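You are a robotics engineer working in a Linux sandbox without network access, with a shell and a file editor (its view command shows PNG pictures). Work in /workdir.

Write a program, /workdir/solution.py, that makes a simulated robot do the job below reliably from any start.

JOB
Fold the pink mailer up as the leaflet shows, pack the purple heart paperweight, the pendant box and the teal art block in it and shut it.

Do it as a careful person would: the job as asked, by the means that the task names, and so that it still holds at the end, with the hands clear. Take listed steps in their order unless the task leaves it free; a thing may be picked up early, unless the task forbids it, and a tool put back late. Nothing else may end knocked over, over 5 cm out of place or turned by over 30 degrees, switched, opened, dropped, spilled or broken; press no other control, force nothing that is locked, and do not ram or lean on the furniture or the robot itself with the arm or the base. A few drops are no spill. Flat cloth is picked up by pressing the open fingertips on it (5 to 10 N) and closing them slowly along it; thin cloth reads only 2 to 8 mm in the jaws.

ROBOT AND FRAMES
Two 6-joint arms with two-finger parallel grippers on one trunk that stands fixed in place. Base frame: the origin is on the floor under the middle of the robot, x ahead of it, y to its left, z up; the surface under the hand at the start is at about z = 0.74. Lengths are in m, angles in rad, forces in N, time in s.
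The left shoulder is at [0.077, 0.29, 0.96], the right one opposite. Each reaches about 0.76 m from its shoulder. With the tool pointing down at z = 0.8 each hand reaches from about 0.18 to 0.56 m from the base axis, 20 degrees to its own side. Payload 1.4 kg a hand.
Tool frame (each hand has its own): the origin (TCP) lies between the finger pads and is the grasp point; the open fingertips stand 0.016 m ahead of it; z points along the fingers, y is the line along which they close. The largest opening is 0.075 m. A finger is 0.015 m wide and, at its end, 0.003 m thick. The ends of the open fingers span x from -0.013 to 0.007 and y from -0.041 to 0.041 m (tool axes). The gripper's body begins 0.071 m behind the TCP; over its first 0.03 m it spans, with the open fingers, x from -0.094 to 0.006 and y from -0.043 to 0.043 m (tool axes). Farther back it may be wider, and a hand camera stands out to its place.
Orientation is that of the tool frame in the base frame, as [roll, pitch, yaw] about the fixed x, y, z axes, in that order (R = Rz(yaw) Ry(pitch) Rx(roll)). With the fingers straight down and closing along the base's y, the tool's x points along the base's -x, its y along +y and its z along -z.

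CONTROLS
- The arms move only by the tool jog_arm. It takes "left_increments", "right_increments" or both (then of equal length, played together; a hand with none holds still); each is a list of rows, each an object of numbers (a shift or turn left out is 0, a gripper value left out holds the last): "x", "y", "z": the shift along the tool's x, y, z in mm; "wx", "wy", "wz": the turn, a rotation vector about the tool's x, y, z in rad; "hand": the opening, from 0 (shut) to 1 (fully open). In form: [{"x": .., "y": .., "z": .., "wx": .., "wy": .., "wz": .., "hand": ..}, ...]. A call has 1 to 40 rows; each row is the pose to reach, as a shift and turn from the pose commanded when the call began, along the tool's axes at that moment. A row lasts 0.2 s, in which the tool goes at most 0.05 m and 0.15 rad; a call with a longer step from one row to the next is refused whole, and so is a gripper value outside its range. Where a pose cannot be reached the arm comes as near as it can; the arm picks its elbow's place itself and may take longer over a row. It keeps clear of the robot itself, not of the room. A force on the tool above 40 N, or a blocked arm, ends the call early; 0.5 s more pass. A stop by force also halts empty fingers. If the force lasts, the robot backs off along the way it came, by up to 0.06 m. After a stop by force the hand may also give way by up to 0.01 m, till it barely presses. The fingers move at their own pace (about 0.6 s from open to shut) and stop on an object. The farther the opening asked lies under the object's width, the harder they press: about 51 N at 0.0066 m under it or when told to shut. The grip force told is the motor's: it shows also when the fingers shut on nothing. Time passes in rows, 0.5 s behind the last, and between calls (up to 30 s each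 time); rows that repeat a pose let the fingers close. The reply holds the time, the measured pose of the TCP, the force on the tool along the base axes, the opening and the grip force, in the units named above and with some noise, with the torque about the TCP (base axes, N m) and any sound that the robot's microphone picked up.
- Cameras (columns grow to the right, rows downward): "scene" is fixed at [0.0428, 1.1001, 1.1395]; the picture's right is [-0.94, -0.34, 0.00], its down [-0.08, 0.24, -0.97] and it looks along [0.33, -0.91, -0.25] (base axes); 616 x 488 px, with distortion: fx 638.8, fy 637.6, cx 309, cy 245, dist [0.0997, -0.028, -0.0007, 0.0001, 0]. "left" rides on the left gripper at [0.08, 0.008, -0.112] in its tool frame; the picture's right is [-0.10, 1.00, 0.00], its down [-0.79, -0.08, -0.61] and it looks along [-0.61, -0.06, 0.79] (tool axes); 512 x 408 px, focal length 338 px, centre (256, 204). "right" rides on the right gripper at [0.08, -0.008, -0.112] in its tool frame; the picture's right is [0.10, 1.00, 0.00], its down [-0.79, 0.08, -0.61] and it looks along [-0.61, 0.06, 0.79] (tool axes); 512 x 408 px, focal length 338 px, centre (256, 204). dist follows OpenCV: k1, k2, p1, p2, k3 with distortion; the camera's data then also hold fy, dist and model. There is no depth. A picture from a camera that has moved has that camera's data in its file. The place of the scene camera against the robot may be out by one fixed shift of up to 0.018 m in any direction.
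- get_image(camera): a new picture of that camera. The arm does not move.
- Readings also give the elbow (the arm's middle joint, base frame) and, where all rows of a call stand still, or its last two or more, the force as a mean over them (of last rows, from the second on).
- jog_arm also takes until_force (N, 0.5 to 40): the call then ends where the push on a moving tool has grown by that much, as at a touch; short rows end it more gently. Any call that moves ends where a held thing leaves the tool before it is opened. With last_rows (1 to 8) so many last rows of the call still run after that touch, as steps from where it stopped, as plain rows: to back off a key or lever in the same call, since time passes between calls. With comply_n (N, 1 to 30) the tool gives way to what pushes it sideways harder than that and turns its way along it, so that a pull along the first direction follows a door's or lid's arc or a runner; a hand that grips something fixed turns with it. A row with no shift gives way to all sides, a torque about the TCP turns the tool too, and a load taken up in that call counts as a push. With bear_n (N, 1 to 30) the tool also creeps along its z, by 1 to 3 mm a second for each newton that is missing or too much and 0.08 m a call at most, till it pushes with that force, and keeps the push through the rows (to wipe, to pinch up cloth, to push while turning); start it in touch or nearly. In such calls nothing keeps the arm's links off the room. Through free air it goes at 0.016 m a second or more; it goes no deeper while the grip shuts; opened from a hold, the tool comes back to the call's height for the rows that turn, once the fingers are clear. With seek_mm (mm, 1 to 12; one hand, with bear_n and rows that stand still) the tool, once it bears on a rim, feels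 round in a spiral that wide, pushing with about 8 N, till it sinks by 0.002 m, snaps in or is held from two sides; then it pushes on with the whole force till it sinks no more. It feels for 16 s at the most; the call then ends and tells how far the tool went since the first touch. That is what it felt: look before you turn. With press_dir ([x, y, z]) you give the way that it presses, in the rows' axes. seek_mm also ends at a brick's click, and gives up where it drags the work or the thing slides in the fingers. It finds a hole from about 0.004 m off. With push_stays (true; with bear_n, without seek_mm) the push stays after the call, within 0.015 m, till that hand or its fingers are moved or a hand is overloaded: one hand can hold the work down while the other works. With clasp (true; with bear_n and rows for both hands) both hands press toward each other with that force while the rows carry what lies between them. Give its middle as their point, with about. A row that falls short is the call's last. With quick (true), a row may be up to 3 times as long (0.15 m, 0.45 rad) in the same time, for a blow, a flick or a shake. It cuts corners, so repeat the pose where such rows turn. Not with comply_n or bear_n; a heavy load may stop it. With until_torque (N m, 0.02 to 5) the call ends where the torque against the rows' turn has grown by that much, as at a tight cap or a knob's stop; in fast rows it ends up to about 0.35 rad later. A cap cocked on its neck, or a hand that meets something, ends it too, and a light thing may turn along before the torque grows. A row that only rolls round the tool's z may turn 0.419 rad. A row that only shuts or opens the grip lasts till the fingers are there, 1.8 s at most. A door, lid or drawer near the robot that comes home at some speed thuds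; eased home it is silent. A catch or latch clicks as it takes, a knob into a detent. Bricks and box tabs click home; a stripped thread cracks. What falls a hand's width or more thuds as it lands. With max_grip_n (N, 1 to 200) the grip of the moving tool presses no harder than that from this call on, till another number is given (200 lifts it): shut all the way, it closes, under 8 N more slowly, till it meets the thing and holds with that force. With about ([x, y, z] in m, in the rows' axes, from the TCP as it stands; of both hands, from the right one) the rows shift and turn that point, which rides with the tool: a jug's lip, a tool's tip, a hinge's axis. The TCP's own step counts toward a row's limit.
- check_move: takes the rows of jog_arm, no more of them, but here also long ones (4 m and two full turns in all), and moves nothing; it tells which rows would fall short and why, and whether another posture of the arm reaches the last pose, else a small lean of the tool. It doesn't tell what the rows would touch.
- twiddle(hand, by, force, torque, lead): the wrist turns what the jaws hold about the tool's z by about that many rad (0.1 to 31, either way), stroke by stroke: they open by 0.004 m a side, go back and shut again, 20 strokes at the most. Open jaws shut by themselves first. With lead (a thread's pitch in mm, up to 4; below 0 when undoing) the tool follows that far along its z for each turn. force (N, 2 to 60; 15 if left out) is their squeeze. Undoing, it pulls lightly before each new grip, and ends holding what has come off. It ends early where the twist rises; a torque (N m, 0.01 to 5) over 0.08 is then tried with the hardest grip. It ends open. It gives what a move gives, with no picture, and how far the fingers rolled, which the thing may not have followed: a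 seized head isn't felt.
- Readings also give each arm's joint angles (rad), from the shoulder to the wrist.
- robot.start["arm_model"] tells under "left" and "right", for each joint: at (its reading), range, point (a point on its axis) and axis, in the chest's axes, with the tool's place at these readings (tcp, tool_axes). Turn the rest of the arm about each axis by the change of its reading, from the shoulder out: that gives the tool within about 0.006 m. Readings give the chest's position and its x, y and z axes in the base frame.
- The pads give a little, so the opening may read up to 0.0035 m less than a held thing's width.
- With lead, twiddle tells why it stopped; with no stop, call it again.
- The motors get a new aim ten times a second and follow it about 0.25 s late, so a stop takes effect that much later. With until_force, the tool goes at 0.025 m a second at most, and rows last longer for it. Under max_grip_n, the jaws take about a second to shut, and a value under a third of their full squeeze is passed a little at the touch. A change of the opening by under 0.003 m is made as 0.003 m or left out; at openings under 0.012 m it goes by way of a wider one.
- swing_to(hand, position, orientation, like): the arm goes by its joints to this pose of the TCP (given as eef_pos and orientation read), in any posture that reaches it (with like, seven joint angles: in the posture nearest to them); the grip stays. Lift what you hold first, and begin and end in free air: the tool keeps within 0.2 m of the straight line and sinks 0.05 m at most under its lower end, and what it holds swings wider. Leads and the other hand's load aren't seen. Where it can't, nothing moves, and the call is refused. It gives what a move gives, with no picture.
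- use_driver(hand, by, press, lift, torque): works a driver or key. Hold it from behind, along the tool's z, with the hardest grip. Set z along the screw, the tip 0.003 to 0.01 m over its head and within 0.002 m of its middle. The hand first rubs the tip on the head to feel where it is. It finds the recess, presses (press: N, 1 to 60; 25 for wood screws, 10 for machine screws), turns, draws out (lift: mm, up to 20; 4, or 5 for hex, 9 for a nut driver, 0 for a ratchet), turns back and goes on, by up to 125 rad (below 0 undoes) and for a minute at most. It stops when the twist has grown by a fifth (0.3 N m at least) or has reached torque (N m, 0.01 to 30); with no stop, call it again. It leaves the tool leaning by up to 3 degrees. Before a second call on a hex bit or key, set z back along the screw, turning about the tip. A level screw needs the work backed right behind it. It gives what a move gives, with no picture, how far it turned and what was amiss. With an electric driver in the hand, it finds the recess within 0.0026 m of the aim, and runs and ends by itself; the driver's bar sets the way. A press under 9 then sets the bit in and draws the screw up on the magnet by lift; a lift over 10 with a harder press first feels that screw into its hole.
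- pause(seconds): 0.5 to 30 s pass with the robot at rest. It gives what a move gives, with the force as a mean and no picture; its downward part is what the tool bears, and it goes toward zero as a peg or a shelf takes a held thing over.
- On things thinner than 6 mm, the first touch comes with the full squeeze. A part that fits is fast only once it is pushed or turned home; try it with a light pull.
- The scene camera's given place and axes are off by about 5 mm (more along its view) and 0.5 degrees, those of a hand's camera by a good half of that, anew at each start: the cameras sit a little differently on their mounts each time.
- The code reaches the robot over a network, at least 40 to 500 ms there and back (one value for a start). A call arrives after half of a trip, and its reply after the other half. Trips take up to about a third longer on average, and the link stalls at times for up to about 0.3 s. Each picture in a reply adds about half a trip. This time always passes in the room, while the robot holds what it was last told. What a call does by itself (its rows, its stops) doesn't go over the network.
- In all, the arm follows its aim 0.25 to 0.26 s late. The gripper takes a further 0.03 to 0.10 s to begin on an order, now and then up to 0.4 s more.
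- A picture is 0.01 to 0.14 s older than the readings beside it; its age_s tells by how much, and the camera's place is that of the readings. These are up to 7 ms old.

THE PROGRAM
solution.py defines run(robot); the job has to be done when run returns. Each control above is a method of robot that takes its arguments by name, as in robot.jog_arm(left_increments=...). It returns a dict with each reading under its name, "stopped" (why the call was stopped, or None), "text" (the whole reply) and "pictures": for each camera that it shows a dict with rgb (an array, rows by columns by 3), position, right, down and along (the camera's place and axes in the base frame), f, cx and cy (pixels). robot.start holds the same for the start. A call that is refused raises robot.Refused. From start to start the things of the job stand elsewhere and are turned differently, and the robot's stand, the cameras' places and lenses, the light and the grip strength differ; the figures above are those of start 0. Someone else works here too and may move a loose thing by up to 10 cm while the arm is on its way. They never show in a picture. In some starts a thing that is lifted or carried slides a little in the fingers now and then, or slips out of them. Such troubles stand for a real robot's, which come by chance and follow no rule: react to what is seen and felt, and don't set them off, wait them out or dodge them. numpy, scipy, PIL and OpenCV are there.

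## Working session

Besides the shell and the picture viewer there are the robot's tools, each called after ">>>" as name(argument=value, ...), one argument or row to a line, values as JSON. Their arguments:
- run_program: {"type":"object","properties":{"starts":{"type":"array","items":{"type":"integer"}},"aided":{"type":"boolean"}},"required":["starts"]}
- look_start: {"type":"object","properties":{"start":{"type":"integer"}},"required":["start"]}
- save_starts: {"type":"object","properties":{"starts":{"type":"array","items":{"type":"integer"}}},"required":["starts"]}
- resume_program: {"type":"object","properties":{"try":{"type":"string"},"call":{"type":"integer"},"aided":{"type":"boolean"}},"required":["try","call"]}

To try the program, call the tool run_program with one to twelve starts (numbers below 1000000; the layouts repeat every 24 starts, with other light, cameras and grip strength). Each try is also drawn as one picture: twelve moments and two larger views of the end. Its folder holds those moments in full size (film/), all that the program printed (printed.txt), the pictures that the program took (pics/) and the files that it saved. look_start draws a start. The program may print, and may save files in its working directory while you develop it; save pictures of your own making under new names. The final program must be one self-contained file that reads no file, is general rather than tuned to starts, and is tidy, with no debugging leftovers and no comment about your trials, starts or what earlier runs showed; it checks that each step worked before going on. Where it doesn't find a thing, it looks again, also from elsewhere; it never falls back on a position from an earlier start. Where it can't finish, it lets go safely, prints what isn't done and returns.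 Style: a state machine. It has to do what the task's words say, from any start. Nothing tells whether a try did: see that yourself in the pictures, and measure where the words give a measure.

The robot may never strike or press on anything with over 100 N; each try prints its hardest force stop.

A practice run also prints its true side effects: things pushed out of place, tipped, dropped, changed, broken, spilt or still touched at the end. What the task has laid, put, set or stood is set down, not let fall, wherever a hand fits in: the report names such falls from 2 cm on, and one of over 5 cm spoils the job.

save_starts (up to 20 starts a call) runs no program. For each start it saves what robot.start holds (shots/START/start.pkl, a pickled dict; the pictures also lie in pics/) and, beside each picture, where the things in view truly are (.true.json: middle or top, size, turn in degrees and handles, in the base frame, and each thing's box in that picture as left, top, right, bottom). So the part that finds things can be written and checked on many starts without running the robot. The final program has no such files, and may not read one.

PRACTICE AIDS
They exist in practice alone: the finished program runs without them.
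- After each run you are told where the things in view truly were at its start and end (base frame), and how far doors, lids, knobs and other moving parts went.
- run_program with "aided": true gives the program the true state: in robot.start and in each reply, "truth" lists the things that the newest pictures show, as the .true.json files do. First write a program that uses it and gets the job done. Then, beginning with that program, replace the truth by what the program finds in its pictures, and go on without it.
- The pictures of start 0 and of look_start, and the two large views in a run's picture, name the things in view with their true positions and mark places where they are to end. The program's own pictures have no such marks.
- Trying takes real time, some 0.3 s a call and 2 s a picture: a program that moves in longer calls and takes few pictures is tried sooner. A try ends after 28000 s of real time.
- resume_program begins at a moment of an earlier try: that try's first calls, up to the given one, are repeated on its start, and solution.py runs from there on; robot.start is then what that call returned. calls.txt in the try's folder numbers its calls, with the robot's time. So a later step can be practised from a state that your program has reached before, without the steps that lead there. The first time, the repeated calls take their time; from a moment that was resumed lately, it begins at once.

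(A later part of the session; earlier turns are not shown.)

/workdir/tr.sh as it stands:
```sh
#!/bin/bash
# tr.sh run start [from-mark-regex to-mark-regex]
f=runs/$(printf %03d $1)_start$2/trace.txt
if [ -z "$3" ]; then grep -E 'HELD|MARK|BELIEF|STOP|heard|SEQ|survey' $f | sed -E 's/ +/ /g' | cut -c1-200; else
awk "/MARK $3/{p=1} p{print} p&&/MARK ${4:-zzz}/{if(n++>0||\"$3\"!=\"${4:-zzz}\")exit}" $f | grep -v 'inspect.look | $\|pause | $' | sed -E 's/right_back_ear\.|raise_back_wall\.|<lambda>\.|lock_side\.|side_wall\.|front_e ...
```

>>> run_program(
  starts=[10,11,12,13,15,16,17,18],
  aided=true,
)

```text
start 10: the program ran to its end; ended at 1086 s after 622 calls; force stops 1, the hardest at 46 N; side effects: none; picture: runs/083_start10/film.png
truly, at the start (base frame, m): pink mailer middle [0.396, 0.032, 0.741], turned -100.0 degrees; purple heart paperweight middle [0.354, 0.285, 0.748], turned -174.0 degrees; pink mailer inside top [0.4, 0.031, 0.743], turned -100.0 degrees; pendant box middle [0.57, 0.257, 0.748], turned 92.0 degrees; teal art block middle [0.346, -0.35, 0.748], turned -103.0 degrees; pink mailer left front ear middle [0.337, 0.151, 0.741], turned to -0.0 degrees (shut 90.0, open 0.0); pink mailer right front ear middle [0.3, -0.06, 0.741], turned to -0.0 degrees (shut 90.0, open 0.0); pink mailer right wall top middle [0.371, -0.116, 0.741], turned to -0.0 degrees (shut 90.0, open 0.0); pink mailer right inner wall middle [0.365, -0.147, 0.741], turned to -0.0 degrees (shut 90.0, open 0.0); pink mailer front wall middle [0.317, 0.046, 0.741], turned to 0.0 degrees (shut 90.0, open 0.0); pink mailer right outer wall middle [0.376, -0.084, 0.741], turned to -0.0 degrees (shut 90.0, open 0.0); pink mailer left outer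 wall middle [0.416, 0.148, 0.741], turned to -0.0 degrees (shut 90.0, open 0.0); pink mailer left wall top middle [0.422, 0.18, 0.741], turned to -0.0 degrees (shut 90.0, open 0.0); pink mailer left inner wall middle [0.427, 0.211, 0.741], turned to -0.0 degrees (shut 90.0, open 0.0); pink mailer right back ear middle [0.456, -0.087, 0.741], turned to 0.0 degrees (shut 90.0, open 0.0); pink mailer left back ear middle [0.493, 0.124, 0.741], turned to 0.0 degrees (shut 90.0, open 0.0)
truly, at the end (base frame, m): pink mailer left wall top middle [0.397, 0.096, 0.799], turned to 93.4 degrees (shut 90.0, open 0.0); pink mailer right wall top middle [0.403, -0.075, 0.799], turned to 94.9 degrees (shut 90.0, open 0.0); pink mailer left outer wall middle [0.397, 0.099, 0.771], turned to 89.5 degrees (shut 90.0, open 0.0); pink mailer left lid wing middle [0.399, 0.085, 0.776], turned to 96.8 degrees (shut 90.0, open 0.0); pink mailer left inner wall middle [0.397, 0.092, 0.771], turned to 85.9 degrees (shut 90.0, open 0.0); pink mailer right outer wall middle [0.403, -0.078, 0.771], turned to 89.5 degrees (shut 90.0, open 0.0); pink mailer right lid wing middle [0.404, -0.064, 0.776], turned to 96.9 degrees (shut 90.0, open 0.0); pink mailer right inner wall middle [0.403, -0.071, 0.771], turned to 84.4 degrees (shut 90.0, open 0.0); pink mailer lid middle [0.401, 0.01, 0.797], turned to 91.4 degrees (shut 90.0, open 0.0); pink mailer front wall middle [0.348, 0.009, 0.77], turned to 89.2 degrees (shut 90.0, open 0.0); pink mailer tuck flap middle [0.351, 0.009, 0.769], turned to 88.1 degrees (shut 90.0, open 0.0); pink mailer back wall middle [0.451, 0.012, 0.771], turned to 91.2 degrees (shut 90.0, open 0.0); red paste cup middle [0.576, 0.49, 0.768], turned -90.0 degrees
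truly, parts that move: pink mailer left front ear turns from 90 (shut) to 0 (open) degrees: -0 at the start, -8.7 to 158.3 on the way, 89.4 at the end; pink mailer right front ear turns from 90 (shut) to 0 (open) degrees: -0 at the start, -8.7 to 158.2 on the way, 89.4 at the end; pink mailer right wall top turns from 90 (shut) to 0 (open) degrees: -0 at the start, -0 to 95.2 on the way, 94.9 at the end; pink mailer right inner wall turns from 90 (shut) to 0 (open) degrees: -0 at the start, -0 to 110.5 on the way, 84.4 at the end; pink mailer front wall turns from 90 (shut) to 0 (open) degrees: 0 at the start, 0 to 139 on the way, 89.2 at the end; pink mailer right outer wall turns from 90 (shut) to 0 (open) degrees: -0 at the start, -0 to 90.4 on the way, 89.5 at the end; pink mailer left outer wall turns from 90 (shut) to 0 (open) degrees: -0 at the start, -0.1 to 90.4 on the way, 89.5 at the end; pink mailer left wall top turns from 90 (shut) to 0 (open) degrees: -0 at the start, -0 to 94.6 on the way, 93.4 at the end
STOP 367 pack.carry._dpick.pick stopped in row 6 (right hand): the force on the tool passed its limit at 46 N (the reading
Trying to pack the teal art block: stopped in row 6 (right hand): the force on the tool passed its limit at 46 N (the readings are from after the stop); the commanded pose is now the measured one
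STOP 421 pack.carry._dsd.set_down stopped in row 6 (right hand): the force on the tool changed by as much as was asked; the 
STOP 425 pack.carry._dsd.set_down stopped in row 6 (right hand): the force on the tool changed by as much as was asked; the 
STOP 429 pack.carry._dsd.set_down stopped in row 6 (right hand): the force on the tool changed by as much as was asked; the 
STOP 433 pack.carry._dsd.set_down stopped in row 6 (right hand): the force on the tool changed by as much as was asked; the 
The mailer is folded, packed and shut.

start 11: the program ran to its end; ended at 1615 s after 1203 calls; force stops 1, the hardest at 40 N; side effects: none; picture: runs/083_start11/film.png
truly, at the start (base frame, m): pink mailer middle [0.415, 0.026, 0.741], turned -115.0 degrees; purple heart paperweight middle [0.614, 0.151, 0.748], turned 90.0 degrees; pink mailer inside top [0.418, 0.024, 0.743], turned -115.0 degrees; pendant box middle [0.395, 0.258, 0.748], turned -3.0 degrees; teal art block middle [0.414, -0.309, 0.748], turned -152.0 degrees; pink mailer right wall top middle [0.351, -0.11, 0.741], turned to -0.0 degrees (shut 90.0, open 0.0); pink mailer right inner wall middle [0.338, -0.138, 0.741], turned to -0.0 degrees (shut 90.0, open 0.0); pink mailer right outer wall middle [0.365, -0.081, 0.741], turned to -0.0 degrees (shut 90.0, open 0.0); pink mailer left front ear middle [0.388, 0.157, 0.741], turned to -0.0 degrees (shut 90.0, open 0.0); pink mailer right front ear middle [0.298, -0.038, 0.741], turned to -0.0 degrees (shut 90.0, open 0.0); pink mailer right back ear middle [0.441, -0.105, 0.741], turned to 0.0 degrees (shut 90.0, open 0.0); pink mailer front wall middle [0.342, 0.06, 0.741], turned to 0.0 degrees (shut 90.0, open 0.0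); pink mailer left outer wall middle [0.464, 0.132, 0.741], turned to -0.0 degrees (shut 90.0, open 0.0); pink mailer left wall top middle [0.478, 0.162, 0.741], turned to -0.0 degrees (shut 90.0, open 0.0); pink mailer left inner wall middle [0.491, 0.19, 0.741], turned to -0.0 degrees (shut 90.0, open 0.0); pink mailer back wall middle [0.488, -0.008, 0.741], turned to -0.0 degrees (shut 90.0, open 0.0)
truly, at the end (base frame, m): gold paste cup middle [0.41, 0.49, 0.768], turned -40.0 degrees; small riser cup middle [0.493, 0.49, 0.76], turned -20.0 degrees; pink mailer left wall top middle [0.447, 0.099, 0.799], turned to 91.9 degrees (shut 90.0, open 0.0); pink mailer right wall top middle [0.431, -0.071, 0.799], turned to 94.8 degrees (shut 90.0, open 0.0); pink mailer left outer wall middle [0.447, 0.102, 0.771], turned to 89.5 degrees (shut 90.0, open 0.0); pink mailer right outer wall middle [0.431, -0.074, 0.771], turned to 89.5 degrees (shut 90.0, open 0.0); pink mailer left lid wing middle [0.447, 0.087, 0.776], turned to 98.5 degrees (shut 90.0, open 0.0); pink mailer right inner wall middle [0.432, -0.067, 0.771], turned to 84.5 degrees (shut 90.0, open 0.0); pink mailer right lid wing middle [0.433, -0.06, 0.776], turned to 96.5 degrees (shut 90.0, open 0.0); red paste cup middle [0.576, 0.49, 0.768], turned -90.0 degrees; mailer leaflet middle [0.648, -0.448, 0.873], turned -116.0 degrees; pink mailer front wall middle [0.387, 0.019, 0.77], turned to 89.3 degrees (shut 90.0, open 0.0); pink mailer tuck flap middle [0.39, 0.018, 0.769], turned to 88.0 degrees (shut 90.0, open 0.0); pink mailer lid middle [0.44, 0.014, 0.797], turned to 91.5 degrees (shut 90.0, open 0.0)
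truly, parts that move: pink mailer right wall top turns from 90 (shut) to 0 (open) degrees: -0 at the start, -0 to 95.2 on the way, 94.8 at the end; pink mailer right inner wall turns from 90 (shut) to 0 (open) degrees: -0 at the start, -0 to 111.2 on the way, 84.5 at the end; pink mailer right outer wall turns from 90 (shut) to 0 (open) degrees: -0 at the start, -0 to 90.2 on the way, 89.5 at the end; pink mailer left front ear turns from 90 (shut) to 0 (open) degrees: -0 at the start, -8.6 to 158.1 on the way, 89.4 at the end; pink mailer right front ear turns from 90 (shut) to 0 (open) degrees: -0 at the start, -8.6 to 158.4 on the way, 89.4 at the end; pink mailer right back ear turns from 90 (shut) to 0 (open) degrees: 0 at the start, -0.1 to 149.4 on the way, 89.5 at the end; pink mailer front wall turns from 90 (shut) to 0 (open) degrees: 0 at the start, 0 to 138.9 on the way, 89.3 at the end; pink mailer left outer wall turns from 90 (shut) to 0 (open) degrees: -0 at the start, -0.1 to 90.3 on the way, 89.5 at the end
STOP 308 lock_side.side_wall.roll stopped in row 19 (right hand): the held thing left the tool; the commanded pose is now th
STOP 525 slide.stroke stopped in row 6 (left hand): the force on the tool passed its limit at 40 N (the readings
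Trying to slide the purple heart paperweight clear of the walls: stopped in row 6 (left hand): the force on the tool passed its limit at 40 N (the readings are from after the stop); the commanded pose is now the measured one
Stopped: could not find the things to pack. Not done: press the lid home

start 12: the program ran to its end; ended at 1070 s after 540 calls; force stops 0; side effects: none; picture: runs/083_start12/film.png
truly, at the start (base frame, m): pink mailer middle [0.408, -0.047, 0.741], turned -93.0 degrees; purple heart paperweight middle [0.336, 0.128, 0.748], turned -157.0 degrees; pink mailer inside top [0.412, -0.048, 0.743], turned -93.0 degrees; pendant box middle [0.608, 0.159, 0.748], turned -143.0 degrees; teal art block middle [0.394, -0.347, 0.748], turned -40.0 degrees; pink mailer left front ear middle [0.336, 0.064, 0.741], turned to -0.0 degrees (shut 90.0, open 0.0); pink mailer right front ear middle [0.323, -0.15, 0.741], turned to -0.0 degrees (shut 90.0, open 0.0); pink mailer left wall top middle [0.417, 0.102, 0.741], turned to -0.0 degrees (shut 90.0, open 0.0); pink mailer left outer wall middle [0.415, 0.07, 0.741], turned to -0.0 degrees (shut 90.0, open 0.0); pink mailer left inner wall middle [0.419, 0.134, 0.741], turned to -0.0 degrees (shut 90.0, open 0.0); pink mailer front wall middle [0.328, -0.043, 0.741], turned to 0.0 degrees (shut 90.0, open 0.0); pink mailer right outer wall middle [0.402, -0.165, 0.741], turned to -0.0 degrees (shut 90.0, open 0.0); pink mailer right wall top middle [0.4, -0.197, 0.741], turned to -0.0 degrees (shut 90.0, open 0.0); pink mailer right inner wall middle [0.398, -0.228, 0.741], turned to -0.0 degrees (shut 90.0, open 0.0); pink mailer left back ear middle [0.493, 0.055, 0.741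], turned to 0.0 degrees (shut 90.0, open 0.0); pink mailer right back ear middle [0.481, -0.159, 0.741], turned to 0.0 degrees (shut 90.0, open 0.0)
truly, at the end (base frame, m): pink mailer right wall top middle [0.408, -0.092, 0.799], turned to 94.8 degrees (shut 90.0, open 0.0); pink mailer left wall top middle [0.423, 0.078, 0.799], turned to 94.0 degrees (shut 90.0, open 0.0); pink mailer right outer wall middle [0.407, -0.095, 0.771], turned to 89.5 degrees (shut 90.0, open 0.0); pink mailer right lid wing middle [0.409, -0.082, 0.776], turned to 96.0 degrees (shut 90.0, open 0.0); pink mailer right inner wall middle [0.408, -0.088, 0.771], turned to 84.4 degrees (shut 90.0, open 0.0); pink mailer left outer wall middle [0.423, 0.081, 0.771], turned to 89.5 degrees (shut 90.0, open 0.0); pink mailer left lid wing middle [0.423, 0.067, 0.776], turned to 95.5 degrees (shut 90.0, open 0.0); pink mailer left inner wall middle [0.423, 0.074, 0.771], turned to 85.3 degrees (shut 90.0, open 0.0); pink mailer lid middle [0.416, -0.007, 0.797], turned to 91.4 degrees (shut 90.0, open 0.0); pink mailer front wall middle [0.364, -0.003, 0.77], turned to 89.2 degrees (shut 90.0, open 0.0); pink mailer tuck flap middle [0.367, -0.003, 0.769], turned to 88.2 degrees (shut 90.0, open 0.0); pink mailer back wall middle [0.466, -0.012, 0.771], turned to 91.3 degrees (shut 90.0, open 0.0); red paste cup middle [0.576, 0.44, 0.768], turned -90.0 degrees; small riser cup middle [0.41, 0.525, 0.76], turned -90.0 degrees
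truly, parts that move: pink mailer left front ear turns from 90 (shut) to 0 (open) degrees: -0 at the start, -10 to 153.7 on the way, 89.4 at the end; pink mailer right front ear turns from 90 (shut) to 0 (open) degrees: -0 at the start, -10 to 157.8 on the way, 89.4 at the end; pink mailer left wall top turns from 90 (shut) to 0 (open) degrees: -0 at the start, -0.6 to 95.1 on the way, 94 at the end; pink mailer left outer wall turns from 90 (shut) to 0 (open) degrees: -0 at the start, -0.1 to 90 on the way, 89.5 at the end; pink mailer left inner wall turns from 90 (shut) to 0 (open) degrees: -0 at the start, -0 to 110.3 on the way, 85.3 at the end; pink mailer front wall turns from 90 (shut) to 0 (open) degrees: 0 at the start, 0 to 139.6 on the way, 89.2 at the end; pink mailer right outer wall turns from 90 (shut) to 0 (open) degrees: -0 at the start, -0 to 90 on the way, 89.5 at the end; pink mailer right wall top turns from 90 (shut) to 0 (open) degrees: -0 at the start, -0 to 95.1 on the way, 94.8 at the end
Trying to move the pendant box out of the way: the left hand cannot reach [0.592 0.191 0.87 ]
Trying to tuck the lid in: the left hand cannot reach [0.494 0.086 0.995]
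The mailer is folded, packed and shut.

start 13: the program ran to its end; ended at 1831 s after 1178 calls; force stops 1, the hardest at 40 N; side effects: none; picture: runs/083_start13/film.png
truly, at the start (base frame, m): pink mailer middle [0.361, -0.119, 0.741], turned -74.0 degrees; purple heart paperweight middle [0.356, 0.189, 0.748], turned 20.0 degrees; pink mailer inside top [0.365, -0.118, 0.743], turned -74.0 degrees; pendant box middle [0.706, 0.13, 0.748], turned -39.0 degrees; teal art block middle [0.351, -0.415, 0.748], turned -125.0 degrees; pink mailer right front ear middle [0.315, -0.244, 0.741], turned to -0.0 degrees (shut 90.0, open 0.0); pink mailer right outer wall middle [0.394, -0.232, 0.741], turned to -0.0 degrees (shut 90.0, open 0.0); pink mailer right wall top middle [0.403, -0.263, 0.741], turned to -0.0 degrees (shut 90.0, open 0.0); pink mailer front wall middle [0.284, -0.141, 0.741], turned to 0.0 degrees (shut 90.0, open 0.0); pink mailer left inner wall middle [0.31, 0.055, 0.741], turned to -0.0 degrees (shut 90.0, open 0.0); pink mailer right inner wall middle [0.411, -0.293, 0.741], turned to -0.0 degrees (shut 90.0, open 0.0); pink mailer left wall top middle [0.319, 0.025, 0.741], turned to -0.0 degrees (shut 90.0, open 0.0); pink mailer left outer wall middle [0.328, -0.006, 0.741], turned to -0.0 degrees (shut 90.0, open 0.0); pink mailer left front ear middle [0.255, -0.038, 0.741], turned to -0.0 degrees (shut 90.0, open 0.0); pink mailer right back ear middle [0.467, -0.2, 0.741], turned to 0.0 degrees (shut 90.0, open 0.0); pink mailer back wall middle [0.438, -0.097, 0.741], turned to -0.0 degrees (shut 90.0, open 0.0)
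truly, at the end (base frame, m): red paste cup middle [0.526, 0.44, 0.768], turned -90.0 degrees; pink mailer left wall top middle [0.415, 0.092, 0.799], turned to 92.2 degrees (shut 90.0, open 0.0); pink mailer right wall top middle [0.411, -0.078, 0.799], turned to 93.8 degrees (shut 90.0, open 0.0); pink mailer left outer wall middle [0.415, 0.095, 0.771], turned to 89.5 degrees (shut 90.0, open 0.0); pink mailer left lid wing middle [0.416, 0.081, 0.776], turned to 97.1 degrees (shut 90.0, open 0.0); pink mailer right outer wall middle [0.411, -0.082, 0.771], turned to 89.5 degrees (shut 90.0, open 0.0); pink mailer right inner wall middle [0.411, -0.075, 0.771], turned to 85.5 degrees (shut 90.0, open 0.0); pink mailer right lid wing middle [0.413, -0.067, 0.776], turned to 99.0 degrees (shut 90.0, open 0.0); pink mailer front wall middle [0.361, 0.008, 0.77], turned to 89.3 degrees (shut 90.0, open 0.0); pink mailer tuck flap middle [0.364, 0.008, 0.769], turned to 88.0 degrees (shut 90.0, open 0.0); pink mailer lid middle [0.414, 0.007, 0.797], turned to 91.5 degrees (shut 90.0, open 0.0); mailer leaflet middle [0.663, -0.452, 0.873], turned -101.0 degrees
truly, parts that move: pink mailer right front ear turns from 90 (shut) to 0 (open) degrees: -0 at the start, -13.2 to 160.1 on the way, 89.4 at the end; pink mailer right outer wall turns from 90 (shut) to 0 (open) degrees: -0 at the start, -0 to 90.4 on the way, 89.5 at the end; pink mailer right wall top turns from 90 (shut) to 0 (open) degrees: -0 at the start, -0 to 94.8 on the way, 93.8 at the end; pink mailer front wall turns from 90 (shut) to 0 (open) degrees: 0 at the start, 0 to 141.1 on the way, 89.3 at the end; pink mailer left inner wall turns from 90 (shut) to 0 (open) degrees: -0 at the start,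 -0 to 111.1 on the way, 87.1 at the end; pink mailer right inner wall turns from 90 (shut) to 0 (open) degrees: -0 at the start, -0 to 111 on the way, 85.5 at the end; pink mailer left wall top turns from 90 (shut) to 0 (open) degrees: -0 at the start, -0 to 95 on the way, 92.2 at the end; pink mailer left outer wall turns from 90 (shut) to 0 (open) degrees: -0 at the start, -0 to 90.5 on the way, 89.5 at the end
STOP 499 slide.stroke stopped in row 6 (left hand): the force on the tool passed its limit at 40 N (the readings
Trying to slide the purple heart paperweight clear of the walls: stopped in row 6 (left hand): the force on the tool passed its limit at 40 N (the readings are from after the stop); the commanded pose is now the measured one
Stopped: could not find the things to pack. Not done: press the lid home

start 15: the program ran to its end; ended at 1542 s after 1145 calls; force stops 1, the hardest at 40 N; side effects: none; picture: runs/083_start15/film.png
truly, at the start (base frame, m): pink mailer middle [0.413, -0.051, 0.741], turned -73.0 degrees; purple heart paperweight middle [0.583, 0.201, 0.748], turned 102.0 degrees; pink mailer inside top [0.416, -0.05, 0.743], turned -73.0 degrees; pendant box middle [0.479, 0.228, 0.748], turned 121.0 degrees; teal art block middle [0.503, -0.333, 0.748], turned 84.0 degrees; pink mailer left inner wall middle [0.36, 0.122, 0.741], turned to -0.0 degrees (shut 90.0, open 0.0); pink mailer left wall top middle [0.369, 0.092, 0.741], turned to -0.0 degrees (shut 90.0, open 0.0); pink mailer left outer wall middle [0.379, 0.061, 0.741], turned to -0.0 degrees (shut 90.0, open 0.0); pink mailer front wall middle [0.336, -0.075, 0.741], turned to 0.0 degrees (shut 90.0, open 0.0); pink mailer right front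 ear middle [0.368, -0.177, 0.741], turned to -0.0 degrees (shut 90.0, open 0.0); pink mailer left back ear middle [0.457, 0.074, 0.741], turned to 0.0 degrees (shut 90.0, open 0.0); pink mailer left front ear middle [0.306, 0.029, 0.741], turned to -0.0 degrees (shut 90.0, open 0.0); pink mailer right outer wall middle [0.447, -0.164, 0.741], turned to -0.0 degrees (shut 90.0, open 0.0); pink mailer right wall top middle [0.456, -0.195, 0.741], turned to -0.0 degrees (shut 90.0, open 0.0); pink mailer left lid wing middle [0.537, 0.089, 0.741], turned to 0.0 degrees (shut 90.0, open 0.0); pink mailer right inner wall middle [0.465, -0.225, 0.741], turned to -0.0 degrees (shut 90.0, open 0.0)
truly, at the end (base frame, m): gold paste cup middle [0.41, 0.49, 0.768], turned -40.0 degrees; small riser cup middle [0.41, 0.575, 0.76], turned -90.0 degrees; small riser cup middle [0.493, 0.49, 0.76], turned -20.0 degrees; pink mailer left wall top middle [0.425, 0.095, 0.799], turned to 92.3 degrees (shut 90.0, open 0.0); pink mailer right wall top middle [0.426, -0.075, 0.799], turned to 94.6 degrees (shut 90.0, open 0.0); silver paste cup middle [0.493, 0.575, 0.768], turned 10.0 degrees; pink mailer left outer wall middle [0.425, 0.099, 0.771], turned to 89.5 degrees (shut 90.0, open 0.0); pink mailer left inner wall middle [0.425, 0.092, 0.771], turned to 87.0 degrees (shut 90.0, open 0.0); pink mailer left lid wing middle [0.427, 0.085, 0.776], turned to 97.4 degrees (shut 90.0, open 0.0); pink mailer right outer wall middle [0.426, -0.078, 0.771], turned to 89.5 degrees (shut 90.0, open 0.0); pink mailer right inner wall middle [0.426, -0.071, 0.771], turned to 84.7 degrees (shut 90.0, open 0.0); pink mailer right lid wing middle [0.427, -0.064, 0.776], turned to 96.6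 degrees (shut 90.0, open 0.0); red paste cup middle [0.576, 0.49, 0.768], turned -90.0 degrees; pink mailer front wall middle [0.374, 0.01, 0.77], turned to 89.3 degrees (shut 90.0, open 0.0); pink mailer tuck flap middle [0.377, 0.01, 0.769], turned to 88.0 degrees (shut 90.0, open 0.0); pink mailer lid middle [0.426, 0.01, 0.797], turned to 91.5 degrees (shut 90.0, open 0.0)
truly, parts that move: pink mailer left inner wall turns from 90 (shut) to 0 (open) degrees: -0 at the start, -0 to 110.6 on the way, 87 at the end; pink mailer left wall top turns from 90 (shut) to 0 (open) degrees: -0 at the start, -0 to 94.6 on the way, 92.3 at the end; pink mailer left outer wall turns from 90 (shut) to 0 (open) degrees: -0 at the start, -0 to 90.5 on the way, 89.5 at the end; pink mailer front wall turns from 90 (shut) to 0 (open) degrees: 0 at the start, 0 to 140.5 on the way, 89.3 at the end; pink mailer right front ear turns from 90 (shut) to 0 (open) degrees: -0 at the start, -11.9 to 157.2 on the way, 89.4 at the end; pink mailer left back ear turns from 90 (shut) to 0 (open) degrees: 0 at the start, -0.1 to 163.3 on the way, 89.5 at the end; pink mailer left front ear turns from 90 (shut) to 0 (open) degrees: -0 at the start, -11.9 to 158.1 on the way, 89.4 at the end; pink mailer right outer wall turns from 90 (shut) to 0 (open) degrees: -0 at the start, -0.1 to 90.3 on the way, 89.5 at the end
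STOP 466 slide.stroke stopped in row 6 (left hand): the force on the tool passed its limit at 40 N (the readings
Trying to slide the purple heart paperweight clear of the walls: stopped in row 6 (left hand): the force on the tool passed its limit at 40 N (the readings are from after the stop); the commanded pose is now the measured one
Stopped: could not find the things to pack. Not done: press the lid home

start 16: the program ran to its end; ended at 1042 s after 532 calls; force stops 0; side effects: none; picture: runs/083_start16/film.png
truly, at the start (base frame, m): pink mailer middle [0.476, -0.124, 0.741], turned -84.0 degrees; purple heart paperweight middle [0.306, 0.204, 0.748], turned 0.0 degrees; pink mailer inside top [0.48, -0.123, 0.743], turned -84.0 degrees; pendant box middle [0.616, 0.105, 0.748], turned -48.0 degrees; teal art block middle [0.392, -0.353, 0.748], turned 131.0 degrees; pink mailer left front ear middle [0.386, -0.025, 0.741], turned to -0.0 degrees (shut 90.0, open 0.0); pink mailer left inner wall middle [0.457, 0.057, 0.741], turned to -0.0 degrees (shut 90.0, open 0.0); pink mailer left wall top middle [0.461, 0.026, 0.741], turned to -0.0 degrees (shut 90.0, open 0.0); pink mailer left outer wall middle [0.464, -0.007, 0.741], turned to -0.0 degrees (shut 90.0, open 0.0); pink mailer front wall middle [0.396, -0.132, 0.741], turned to 0.0 degrees (shut 90.0, open 0.0); pink mailer right front ear middle [0.408, -0.239, 0.741], turned to -0.0 degrees (shut 90.0, open 0.0); pink mailer left back ear middle [0.544, -0.009, 0.741], turned to 0.0 degrees (shut 90.0, open 0.0); pink mailer right outer wall middle [0.488, -0.24, 0.741], turned to -0.0 degrees (shut 90.0, open 0.0); pink mailer right wall top middle [0.491, -0.273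, 0.741], turned to -0.0 degrees (shut 90.0, open 0.0); pink mailer back wall middle [0.556, -0.115, 0.741], turned to -0.0 degrees (shut 90.0, open 0.0); pink mailer right inner wall middle [0.495, -0.304, 0.741], turned to -0.0 degrees (shut 90.0, open 0.0)
truly, at the end (base frame, m): pink mailer left wall top middle [0.411, 0.09, 0.799], turned to 94.0 degrees (shut 90.0, open 0.0); pink mailer right wall top middle [0.404, -0.08, 0.799], turned to 94.9 degrees (shut 90.0, open 0.0); pink mailer left lid wing middle [0.412, 0.08, 0.776], turned to 97.0 degrees (shut 90.0, open 0.0); pink mailer left outer wall middle [0.412, 0.094, 0.771], turned to 89.5 degrees (shut 90.0, open 0.0); pink mailer left inner wall middle [0.411, 0.087, 0.771], turned to 85.3 degrees (shut 90.0, open 0.0); pink mailer right outer wall middle [0.404, -0.083, 0.771], turned to 89.5 degrees (shut 90.0, open 0.0); pink mailer right lid wing middle [0.406, -0.069, 0.776], turned to 97.7 degrees (shut 90.0, open 0.0); pink mailer right inner wall middle [0.405, -0.076, 0.771], turned to 84.4 degrees (shut 90.0, open 0.0); pink mailer lid middle [0.408, 0.005, 0.797], turned to 91.5 degrees (shut 90.0, open 0.0); pink mailer front wall middle [0.356, 0.007, 0.77], turned to 89.3 degrees (shut 90.0, open 0.0); pink mailer tuck flap middle [0.359, 0.007, 0.769], turned to 88.0 degrees (shut 90.0, open 0.0); pink mailer back wall middle [0.459, 0.003, 0.771], turned to 91.2 degrees (shut 90.0, open 0.0); red paste cup middle [0.526, 0.44, 0.768], turned -90.0 degrees; alcohol dropper middle [0.609, 0.44, 0.789], turned -90.0 degrees
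truly, parts that move: pink mailer left front ear turns from 90 (shut) to 0 (open) degrees: -0 at the start, -8.7 to 159.1 on the way, 89.4 at the end; pink mailer left inner wall turns from 90 (shut) to 0 (open) degrees: -0 at the start, -0 to 110.8 on the way, 85.3 at the end; pink mailer left wall top turns from 90 (shut) to 0 (open) degrees: -0 at the start, -0 to 95.1 on the way, 94 at the end; pink mailer left outer wall turns from 90 (shut) to 0 (open) degrees: -0 at the start, -0.1 to 90.1 on the way, 89.5 at the end; pink mailer front wall turns from 90 (shut) to 0 (open) degrees: 0 at the start, 0 to 139 on the way, 89.3 at the end; pink mailer right front ear turns from 90 (shut) to 0 (open) degrees: -0 at the start, -8.7 to 158.5 on the way, 89.4 at the end; pink mailer left back ear turns from 90 (shut) to 0 (open) degrees: 0 at the start, 0 to 165 on the way, 89.5 at the end; pink mailer right outer wall turns from 90 (shut) to 0 (open) degrees: -0 at the start, -0 to 90.3 on the way, 89.5 at the end
STOP 271 lock_side.side_wall.roll stopped in row 19 (right hand): the held thing left the tool; the commanded pose is now th
STOP 393 pack.carry._dsd.set_down stopped in row 6 (right hand): the force on the tool changed by as much as was asked; the 
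STOP 397 pack.carry._dsd.set_down stopped in row 6 (right hand): the force on the tool changed by as much as was asked; the 
STOP 401 pack.carry._dsd.set_down stopped in row 6 (right hand): the force on the tool changed by as much as was asked; the 
STOP 405 pack.carry._dsd.set_down stopped in row 7 (right hand): the force on the tool changed by as much as was asked; the 
The mailer is folded, packed and shut.

start 17: the program ran to its end; ended at 1568 s after 1168 calls; force stops 1, the hardest at 45 N; side effects: none; picture: runs/083_start17/film.png
truly, at the start (base frame, m): pink mailer middle [0.477, -0.018, 0.741], turned -67.0 degrees; purple heart paperweight middle [0.341, 0.23, 0.748], turned 125.0 degrees; pink mailer inside top [0.481, -0.017, 0.743], turned -67.0 degrees; pendant box middle [0.494, 0.246, 0.748], turned 69.0 degrees; teal art block middle [0.332, -0.241, 0.748], turned -54.0 degrees; pink mailer front wall middle [0.404, -0.05, 0.741], turned to 0.0 degrees (shut 90.0, open 0.0); pink mailer left front ear middle [0.362, 0.049, 0.741], turned to -0.0 degrees (shut 90.0, open 0.0); pink mailer left inner wall middle [0.406, 0.148, 0.741], turned to -0.0 degrees (shut 90.0, open 0.0); pink mailer right front ear middle [0.447, -0.148, 0.741], turned to -0.0 degrees (shut 90.0, open 0.0); pink mailer left wall top middle [0.418, 0.119, 0.741], turned to -0.0 degrees (shut 90.0, open 0.0); pink mailer left outer wall middle [0.431, 0.09, 0.741], turned to -0.0 degrees (shut 90.0, open 0.0); pink mailer right outer wall middle [0.524, -0.126, 0.741], turned to -0.0 degrees (shut 90.0, open 0.0); pink mailer left back ear middle [0.507, 0.112, 0.741], turned to 0.0 degrees (shut 90.0, open 0.0); pink mailer right wall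 top middle [0.537, -0.156, 0.741], turned to -0.0 degrees (shut 90.0, open 0.0); pink mailer back wall middle [0.551, 0.014, 0.741], turned to -0.0 degrees (shut 90.0, open 0.0); pink mailer right inner wall middle [0.549, -0.185, 0.741], turned to -0.0 degrees (shut 90.0, open 0.0)
truly, at the end (base frame, m): gold paste cup middle [0.36, 0.44, 0.768], turned -40.0 degrees; small riser cup middle [0.443, 0.44, 0.76], turned -20.0 degrees; red paste cup middle [0.526, 0.44, 0.768], turned -90.0 degrees; pink mailer left wall top middle [0.416, 0.102, 0.799], turned to 93.1 degrees (shut 90.0, open 0.0); mailer leaflet middle [0.554, -0.525, 0.873], turned -120.0 degrees; pink mailer left outer wall middle [0.416, 0.105, 0.771], turned to 89.5 degrees (shut 90.0, open 0.0); pink mailer left lid wing middle [0.418, 0.091, 0.776], turned to 97.0 degrees (shut 90.0, open 0.0); pink mailer right wall top middle [0.421, -0.069, 0.799], turned to 94.4 degrees (shut 90.0, open 0.0); pink mailer right outer wall middle [0.421, -0.072, 0.771], turned to 89.5 degrees (shut 90.0, open 0.0); pink mailer right inner wall middle [0.421, -0.065, 0.771], turned to 84.9 degrees (shut 90.0, open 0.0); pink mailer right lid wing middle [0.422, -0.058, 0.776], turned to 97.3 degrees (shut 90.0, open 0.0); pink mailer front wall middle [0.367, 0.015, 0.77], turned to 89.3 degrees (shut 90.0, open 0.0); pink mailer tuck flap middle [0.37, 0.015, 0.769], turned to 88.0 degrees (shut 90.0, open 0.0); pink mailer lid middle [0.419, 0.017, 0.797], turned to 91.5 degrees (shut 90.0, open 0.0)
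truly, parts that move: pink mailer front wall turns from 90 (shut) to 0 (open) degrees: 0 at the start, 0 to 141.1 on the way, 89.3 at the end; pink mailer left front ear turns from 90 (shut) to 0 (open) degrees: -0 at the start, -13 to 158.7 on the way, 89.4 at the end; pink mailer left inner wall turns from 90 (shut) to 0 (open) degrees: -0 at the start, -0 to 110.7 on the way, 86.2 at the end; pink mailer right front ear turns from 90 (shut) to 0 (open) degrees: -0 at the start, -13 to 158.1 on the way, 89.4 at the end; pink mailer left wall top turns from 90 (shut) to 0 (open) degrees: -0 at the start, -0 to 95.1 on the way, 93.1 at the end; pink mailer left outer wall turns from 90 (shut) to 0 (open) degrees: -0 at the start, -0.1 to 90 on the way, 89.5 at the end; pink mailer right outer wall turns from 90 (shut) to 0 (open) degrees: -0 at the start, -0 to 90.3 on the way, 89.5 at the end; pink mailer left back ear turns from 90 (shut) to 0 (open) degrees: 0 at the start, 0 to 163.7 on the way, 89.5 at the end
STOP 519 slide.stroke stopped in row 6 (left hand): the force on the tool passed its limit at 45 N (the readings
Trying to slide the purple heart paperweight clear of the walls: stopped in row 6 (left hand): the force on the tool passed its limit at 45 N (the readings are from after the stop); the commanded pose is now the measured one
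Stopped: could not find the things to pack. Not done: press the lid home

start 18: the program ran to its end; ended at 1592 s after 1163 calls; force stops 1, the hardest at 45 N; side effects: none; picture: runs/083_start18/film.png
truly, at the start (base frame, m): pink mailer middle [0.418, -0.032, 0.741], turned -69.0 degrees; purple heart paperweight middle [0.47, 0.277, 0.748], turned -135.0 degrees; pink mailer inside top [0.421, -0.031, 0.743], turned -69.0 degrees; pendant box middle [0.597, 0.21, 0.748], turned -45.0 degrees; teal art block middle [0.446, -0.336, 0.748], turned -27.0 degrees; pink mailer front wall middle [0.343, -0.062, 0.741], turned to 0.0 degrees (shut 90.0, open 0.0); pink mailer right front ear middle [0.383, -0.161, 0.741], turned to -0.0 degrees (shut 90.0, open 0.0); gold paste cup middle [0.41, 0.49, 0.768], turned -40.0 degrees; pink mailer right outer wall middle [0.461, -0.142, 0.741], turned to -0.0 degrees (shut 90.0, open 0.0); pink mailer left front ear middle [0.305, 0.039, 0.741], turned to -0.0 degrees (shut 90.0, open 0.0); pink mailer right wall top middle [0.473, -0.172, 0.741], turned to -0.0 degrees (shut 90.0, open 0.0); pink mailer right inner wall middle [0.484, -0.201, 0.741], turned to -0.0 degrees (shut 90.0, open 0.0); small riser cup middle [0.41, 0.575, 0.76], turned -90.0 degrees; pink mailer left outer wall middle [0.375, 0.077, 0.741], turned to -0.0 degrees (shut 90.0, open 0.0); pink mailer back wall middle [0.493, -0.003, 0.741], turned to -0.0 degrees (shut 90.0, open 0.0); pink mailer right back ear middle [0.531, -0.103, 0.741], turned to 0.0 degrees (shut 90.0, open 0.0)
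truly, at the end (base frame, m): gold paste cup middle [0.41, 0.49, 0.768], turned -40.0 degrees; small riser cup middle [0.41, 0.575, 0.76], turned -90.0 degrees; small riser cup middle [0.493, 0.49, 0.76], turned -20.0 degrees; pink mailer left wall top middle [0.43, 0.097, 0.799], turned to 93.2 degrees (shut 90.0, open 0.0); pink mailer left outer wall middle [0.43, 0.1, 0.771], turned to 89.5 degrees (shut 90.0, open 0.0); silver paste cup middle [0.493, 0.575, 0.768], turned 10.0 degrees; pink mailer right wall top middle [0.43, -0.074, 0.799], turned to 93.5 degrees (shut 90.0, open 0.0); pink mailer left lid wing middle [0.431, 0.086, 0.776], turned to 97.3 degrees (shut 90.0, open 0.0); pink mailer right outer wall middle [0.43, -0.077, 0.771], turned to 89.5 degrees (shut 90.0, open 0.0); pink mailer right inner wall middle [0.43, -0.07, 0.771], turned to 85.8 degrees (shut 90.0, open 0.0); red paste cup middle [0.576, 0.49, 0.768], turned -90.0 degrees; pink mailer right lid wing middle [0.431, -0.063, 0.776], turned to 98.2 degrees (shut 90.0, open 0.0); pink mailer front wall middle [0.378, 0.011, 0.77], turned to 89.3 degrees (shut 90.0, open 0.0); pink mailer tuck flap middle [0.381, 0.011, 0.769], turned to 88.0 degrees (shut 90.0, open 0.0); mailer leaflet middle [0.645, -0.478, 0.873], turned -103.0 degrees; pink mailer lid middle [0.43, 0.011, 0.797], turned to 91.5 degrees (shut 90.0, open 0.0)
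truly, parts that move: pink mailer front wall turns from 90 (shut) to 0 (open) degrees: 0 at the start, 0 to 139.8 on the way, 89.3 at the end; pink mailer right front ear turns from 90 (shut) to 0 (open) degrees: -0 at the start, -10.3 to 157.5 on the way, 89.4 at the end; pink mailer right outer wall turns from 90 (shut) to 0 (open) degrees: -0 at the start, -0.1 to 90.4 on the way, 89.5 at the end; pink mailer left front ear turns from 90 (shut) to 0 (open) degrees: -0 at the start, -10.3 to 158.5 on the way, 89.4 at the end; pink mailer right wall top turns from 90 (shut) to 0 (open) degrees: -0 at the start, -0 to 95.2 on the way, 93.5 at the end; pink mailer right inner wall turns from 90 (shut) to 0 (open) degrees: -0 at the start, -0 to 110 on the way, 85.8 at the end; pink mailer left outer wall turns from 90 (shut) to 0 (open) degrees: -0 at the start, -0 to 90 on the way, 89.5 at the end; pink mailer back wall turns from 90 (shut) to 0 (open) degrees: -0 at the start, -0 to 91.3 on the way, 91.2 at the end
STOP 484 slide.stroke stopped in row 6 (left hand): the force on the tool passed its limit at 45 N (the readings
Trying to slide the purple heart paperweight clear of the walls: stopped in row 6 (left hand): the force on the tool passed its limit at 45 N (the readings are from after the stop); the commanded pose is now the measured one
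Stopped: could not find the things to pack. Not done: press the lid home
```

```bash
cd /workdir && for s in 10 11 12 13 15 16 17 18; do echo "== $s"; grep -E "^SEQ" runs/083_start$s/trace.txt | sed 's/\(find_things_to_pack \)\{3,\}/FIND* /' | cut -c1-420; grep "HELD placed" runs/083_start$s/trace.txt | tail -1 | cut -c1-200; done; W=200 ./tr.sh 83 10 pack_teal1 right_wing1 | head -75
```

```text
== 10
SEQ find_mailer find_things_to_pack move_heart move_pendant slide_mailer front left_back_ear back right_back_ear right_front_ear left_front_ear roll_right_side roll_left_side pack_heart pack_pendant pack_teal slide_mailer slide_heart_clear_ofs pack_teal find_things_to_pack lay_teal_flat find_things_to_pack slide_teal_clear_ofs find_things_to_pack right_wing left_wing tuck_flap tuck_lid press_lid_home
      # HELD placed {'purp': [-5, -19, 11, 0], 'pend': [34, 22, 11, 0], 'teal': [36, -27, 22, 31]}
== 11
SEQ find_mailer find_things_to_pack move_heart move_pendant move_teal slide_mailer front left_back_ear back right_back_ear right_front_ear left_front_ear roll_right_side roll_left_side pack_heart slide_heart_clear_ofs pack_pendant pack_teal find_things_to_pack right_wing left_wing tuck_flap tuck_lid slide_heart_clear_ofs FIND* find_things_to_pack
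      # HELD placed {'purp': [-38, -11, 11, 0], 'pend': [24, 26, 11, 0], 'teal': [27, -21, 11, 0]}
== 12
SEQ find_mailer find_things_to_pack move_heart move_pendant move_pendant slide_mailer front left_back_ear back right_back_ear right_front_ear left_front_ear roll_right_side roll_left_side pack_heart pack_pendant find_things_to_pack pack_teal find_things_to_pack right_wing left_wing tuck_flap tuck_lid tuck_lid press_lid_home
      # HELD placed {'purp': [-26, -21, 11, 0], 'pend': [22, 26, 11, 0], 'teal': [26, -20, 11, 0]}
== 13
SEQ find_mailer find_things_to_pack move_heart move_pendant slide_mailer slide_mailer front left_back_ear back right_back_ear right_front_ear left_front_ear roll_right_side roll_left_side pack_heart pack_pendant pack_teal find_things_to_pack right_wing left_wing tuck_flap tuck_lid slide_heart_clear_ofs FIND* find_things_to_pack
      # HELD placed {'purp': [-26, -10, 11, 0], 'pend': [24, 26, 11, 0], 'teal': [28, -22, 11, 1]}
== 15
SEQ find_mailer find_things_to_pack move_pendant slide_mailer front left_back_ear back right_back_ear right_front_ear left_front_ear roll_right_side roll_left_side pack_heart pack_pendant pack_teal find_things_to_pack right_wing left_wing tuck_flap tuck_lid slide_heart_clear_ofs FIND* find_things_to_pack
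      # HELD placed {'purp': [-39, -10, 11, 0], 'pend': [23, 28, 12, 0], 'teal': [23, -21, 11, 0]}
== 16
SEQ find_mailer find_things_to_pack move_pendant slide_mailer slide_mailer front left_back_ear back right_back_ear right_front_ear left_front_ear roll_right_side roll_left_side pack_heart find_things_to_pack pack_pendant pack_teal find_things_to_pack slide_teal_clear_ofs find_things_to_pack right_wing left_wing tuck_flap tuck_lid press_lid_home
      # HELD placed {'purp': [-24, -19, 11, 0], 'pend': [23, 28, 11, 0], 'teal': [30, -26, 11, 1]}
== 17
SEQ find_mailer find_things_to_pack move_heart move_pendant move_teal slide_mailer front left_back_ear back right_back_ear right_front_ear left_front_ear roll_right_side roll_left_side pack_heart find_things_to_pack pack_pendant pack_teal find_things_to_pack right_wing left_wing tuck_flap tuck_lid slide_heart_clear_ofs FIND* find_things_to_pack
      # HELD placed {'purp': [-40, -11, 11, 0], 'pend': [21, 26, 11, 0], 'teal': [26, -23, 11, 0]}
== 18
SEQ find_mailer find_things_to_pack move_heart move_teal slide_mailer front left_back_ear back right_back_ear right_front_ear left_front_ear roll_right_side roll_left_side pack_heart pack_pendant pack_teal find_things_to_pack right_wing left_wing tuck_flap tuck_lid slide_heart_clear_ofs FIND* find_things_to_pack
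      # HELD placed {'purp': [-38, -17, 11, 0], 'pend': [23, 27, 11, 0], 'teal': [27, -19, 12, 0]}
MARK pack_teal1 361
 362 667 reach_for.park.swing.swing | 
 363 668 reach_for.park.swing.swing | 
 364 669 pack.reach_for.swing.swing | 
 365 671 pack.reach_for | |r [369 -66 70] d[ 0 -1 1] g75.0/0 F1
 366 0 pack.reach_for.look | 
 367 673 pack.carry._dpick.pick teal=(339, -291, 748, -103.0, 0) | STOP stopped in row 6 (right hand): the force on the tool passed its limit at 46 N (the readings are from after the stop); the comman
 368 674 _dpick.pick.renew.swing | 
 369 675 _dpick.pick.renew.swing | |r [371 -45 18] d[-1 0 0] g75.0/0 F0
 370 676 withdraw.free | |r [371 -45 18] d[0 0 0] g75.0/0 F1
 371 677 withdraw.free | |r [368 -66 84] d[0 2 0] g75.0/0 F2
 372 678 withdraw.free | |l [-332 -191 224] d[0 0 0] g75.0/0 F0
 373 680 withdraw | |r [369 -66 220] d[1 2 1] g75.0/0 F1
 374 681 withdraw.park.swing.swing | 
 375 682 withdraw | |l [-332 -191 224] d[0 0 0] g75.0/0 F0
 376 684 inspect.rest | |r [189 -74 216] d[ 2 -2 1] g75.0/0 F2
 377 687 inspect.rest | |l [-145 -97 215] d[-2 -3 0] g75.0/0 F1
 # BELIEF [427. 18. -94.] topR=81 innerR=99 front earL=105 tip=0 [[410, 59, 140, 'P'], [457, -11, -4, 'P'], [360, -355, 76]] cpu 1
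MARK slide_mailer2 379
 380 691 carry_home.hold_front_wall.pinch | |l [-85 -55 87] d[-2 -1 1] g35.0/0 F2
 381 692 carry_home.hold_front_wall.pinch | |l [-45 -54 41] d[ 0 -1 1] g35.0/0 F1
 382 694 carry_home.hold_front_wall.pinch.grip purp=(400, 60, 752, -140.0, 2) pend=(436, -5, 753, 176.0, 2) | M=414,20,-94,t2 |l [-45 -54 40] d[ 0 -1 0] g2.7/43 F1
 383 695 carry_home.hold_front_wall purp=(400, 59, 752, -140.0, 0) pend=(437, -6, 751, 176.0, 0) | M=415,20,-94,t0 |l [-45 -51 41] d[0 0 1] g2.7/43 F3
 384 696 carry_home purp=(384, 43, 751, -136.0, 0) pend=(425, -19, 751, 180.0, 0) | M=402,5,-90,t0 |l [-24 -68 40] d[-1 0 0] g2.7/43 F2
 385 698 carry_home.free | M=401,5,-90,t0 |l [-24 -69 40] d[ 0 -1 0] g2.7/43 F1
 386 699 carry_home.free.grip | |l [-24 -69 40] d[-1 0 0] g22.8/0 F1
 387 700 carry_home.free | |l [-70 -73 93] d[-2 -1 -1] g22.8/0 F1
 388 701 inspect.rest | |r [167 -72 216] d[ 2 -2 1] g75.0/0 F1
 389 704 inspect.rest | |l [-166 -69 216] d[-1 1 1] g75.0/0 F1
 # BELIEF [414. 0. -90.] topR=81 innerR=99 front earL=105 tip=0 [[410, 59, 140, 'P'], [457, -11, -4, 'P'], [360, -355, 76]] cpu 1
MARK slide_heart_clear_ofs1 391
 392 706 stroke.park.swing.swing | 
 393 708 stroke.park.swing.swing | 
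 394 709 slide.stroke.swing.swing | 
 395 711 slide.stroke | |l [-60 -6 25] d[-2 -1 0] g0.0/40 F1
 396 712 slide.stroke | |l [-62 -10 14] d[-4 -6 -5] g0.0/40 F1
 397 714 slide.stroke purp=(383, 10, 751, -145.0, 0) pend=(423, -30, 751, -165.0, 0) | M=403,5,-91,t0 |l [-23 -8 17] d[11 -4 -2] g0.0/40 F2
 398 716 slide.stroke | |l [-32 -48 157] d[ 1 -1 -2] g0.0/40 F2
 399 718 stroke.park.swing.swing | 
 400 720 inspect.rest | |r [165 -73 215] d[-1 -1 0] g75.0/0 F1
 401 723 inspect.rest | |l [-166 -74 214] d[-1 -2 -1] g75.0/0 F1
 # BELIEF [416. 0. -91.] topR=81 innerR=99 front earL=105 tip=0 [[399, 4, 33, 'P'], [457, -11, -4, 'P'], [360, -355, 76]] cpu 1
MARK pack_teal2 403
 404 725 reach_for.park.swing.swing | 
 405 727 reach_for.park.swing.swing | 
 406 728 pack.reach_for.swing.swing | 
 407 729 pack.reach_for | |r [351 -71 71] d[ 0 -1 1] g75.0/0 F2
 408 0 pack.reach_for.look | 
 409 731 pack.reach_for | |r [350 -68 140] d[-1 2 0] g75.0/0 F1
 410 732 reach_for.park.swing.swing | 
 411 733 pack.reach_for.swing.swing | 
 412 734 pack.reach_for | |r [293 -79 72] d[ 0 -1 3] g75.0/0 F2
 413 0 pack.reach_for.look | 
 414 736 pack.carry._dpick.pick | |r [299 -56 3] d[ 0 -1 -1] g75.0/0 F1
 415 0 carry._dpick.pick.look | 
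 416 738 pack.carry._dpick.pick | |r [300 -56 2] d[ 1 -1 1] g74.6/0 F20
 417 739 pack.carry._dpick.pick | |r [299 -55 5] d[0 0 0] g75.0/0 F1
 418 741 carry._dpick.pick.grip teal=(339, -293, 749, -103.0, 0) | |r [299 -56 6] d[0 0 1] g44.0/41 F0
 # HELD teal tilt 20 corr [-0.9 0.2 1. ]
 419 746 pack.carry teal=(384, -21, 822, -91.0, 1) | |r [ 26 -15 78] d[-1 1 0] g44.0/41 F3
 420 747 pack.carry teal=(380, -24, 774, -91.0, 0) | |r [ 27 -21 31] d[0 0 2] g44.0/41 F1
 421 749 pack.carry._dsd.set_down teal=(380, -24, 767, -91.0, 0) | STOP stopped in row 6 (right hand): the force on the tool changed by as much as was asked; the commanded pose now lies on the row's l
 422 750 _dsd.set_down.renew.swing | 
 423 751 _dsd.set_down.renew.swing | |r [ 27 -20 24] d[0 0 0] g44.0/40 F1
 424 752 pack.carry._dsd.set_down teal=(376, -23, 772, -91.0, 0) | |r [ 26 -24 29] d[-1 2 -2] g44.0/41 F2
 425 754 pack.carry._dsd.set_down teal=(375, -23, 767, -91.0, 0) | STOP stopped in row 6 (right hand): the force on the tool changed by as much as was asked; the commanded pose now lies on the row's l
 426 754 _dsd.set_down.renew.swing | 
 427 755 _dsd.set_down.renew.swing | |r [ 27 -25 23] d[0 0 0] g44.0/40 F1
 428 756 pack.carry._dsd.set_down purp=(379, 10, 751, -145.0, 0) pend=(420, -29, 751, -165.0, 0) teal=(371, -23, 772, -91.0, 0) | M=399,5,-91,t0 |r [ 26 -29 29] d[-1 1 -2] g44.0/41 F2
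 429 758 pack.carry._dsd.set_down teal=(371, -23, 767, -91.0, 0) | STOP stopped in row 6 (right hand): the force on the tool changed by as much as was asked; the commanded pose now lies on the row's l
 430 759 _dsd.set_down.renew.swing | 
 431 760 _dsd.set_down.renew.swing | |r [ 27 -29 24] d[0 0 0] g44.0/40 F2
 432 761 pack.carry._dsd.set_down purp=(375, 10, 751, -145.0, 0) pend=(415, -29, 751, -166.0, 0) teal=(366, -23, 773, -91.0, 1) | M=394,5,-91,t0 |r [ 26 -34 30] d[-1 1 -1] g44.0/41 F2
 433 763 pack.carry._dsd.set_down teal=(366, -23, 767, -91.0, 0) | STOP stopped in row 6 (right hand): the force on the tool changed by as much as was asked; the commanded pose now lies on the row's l
 434 764 _dsd.set_down.renew.swing | 
```

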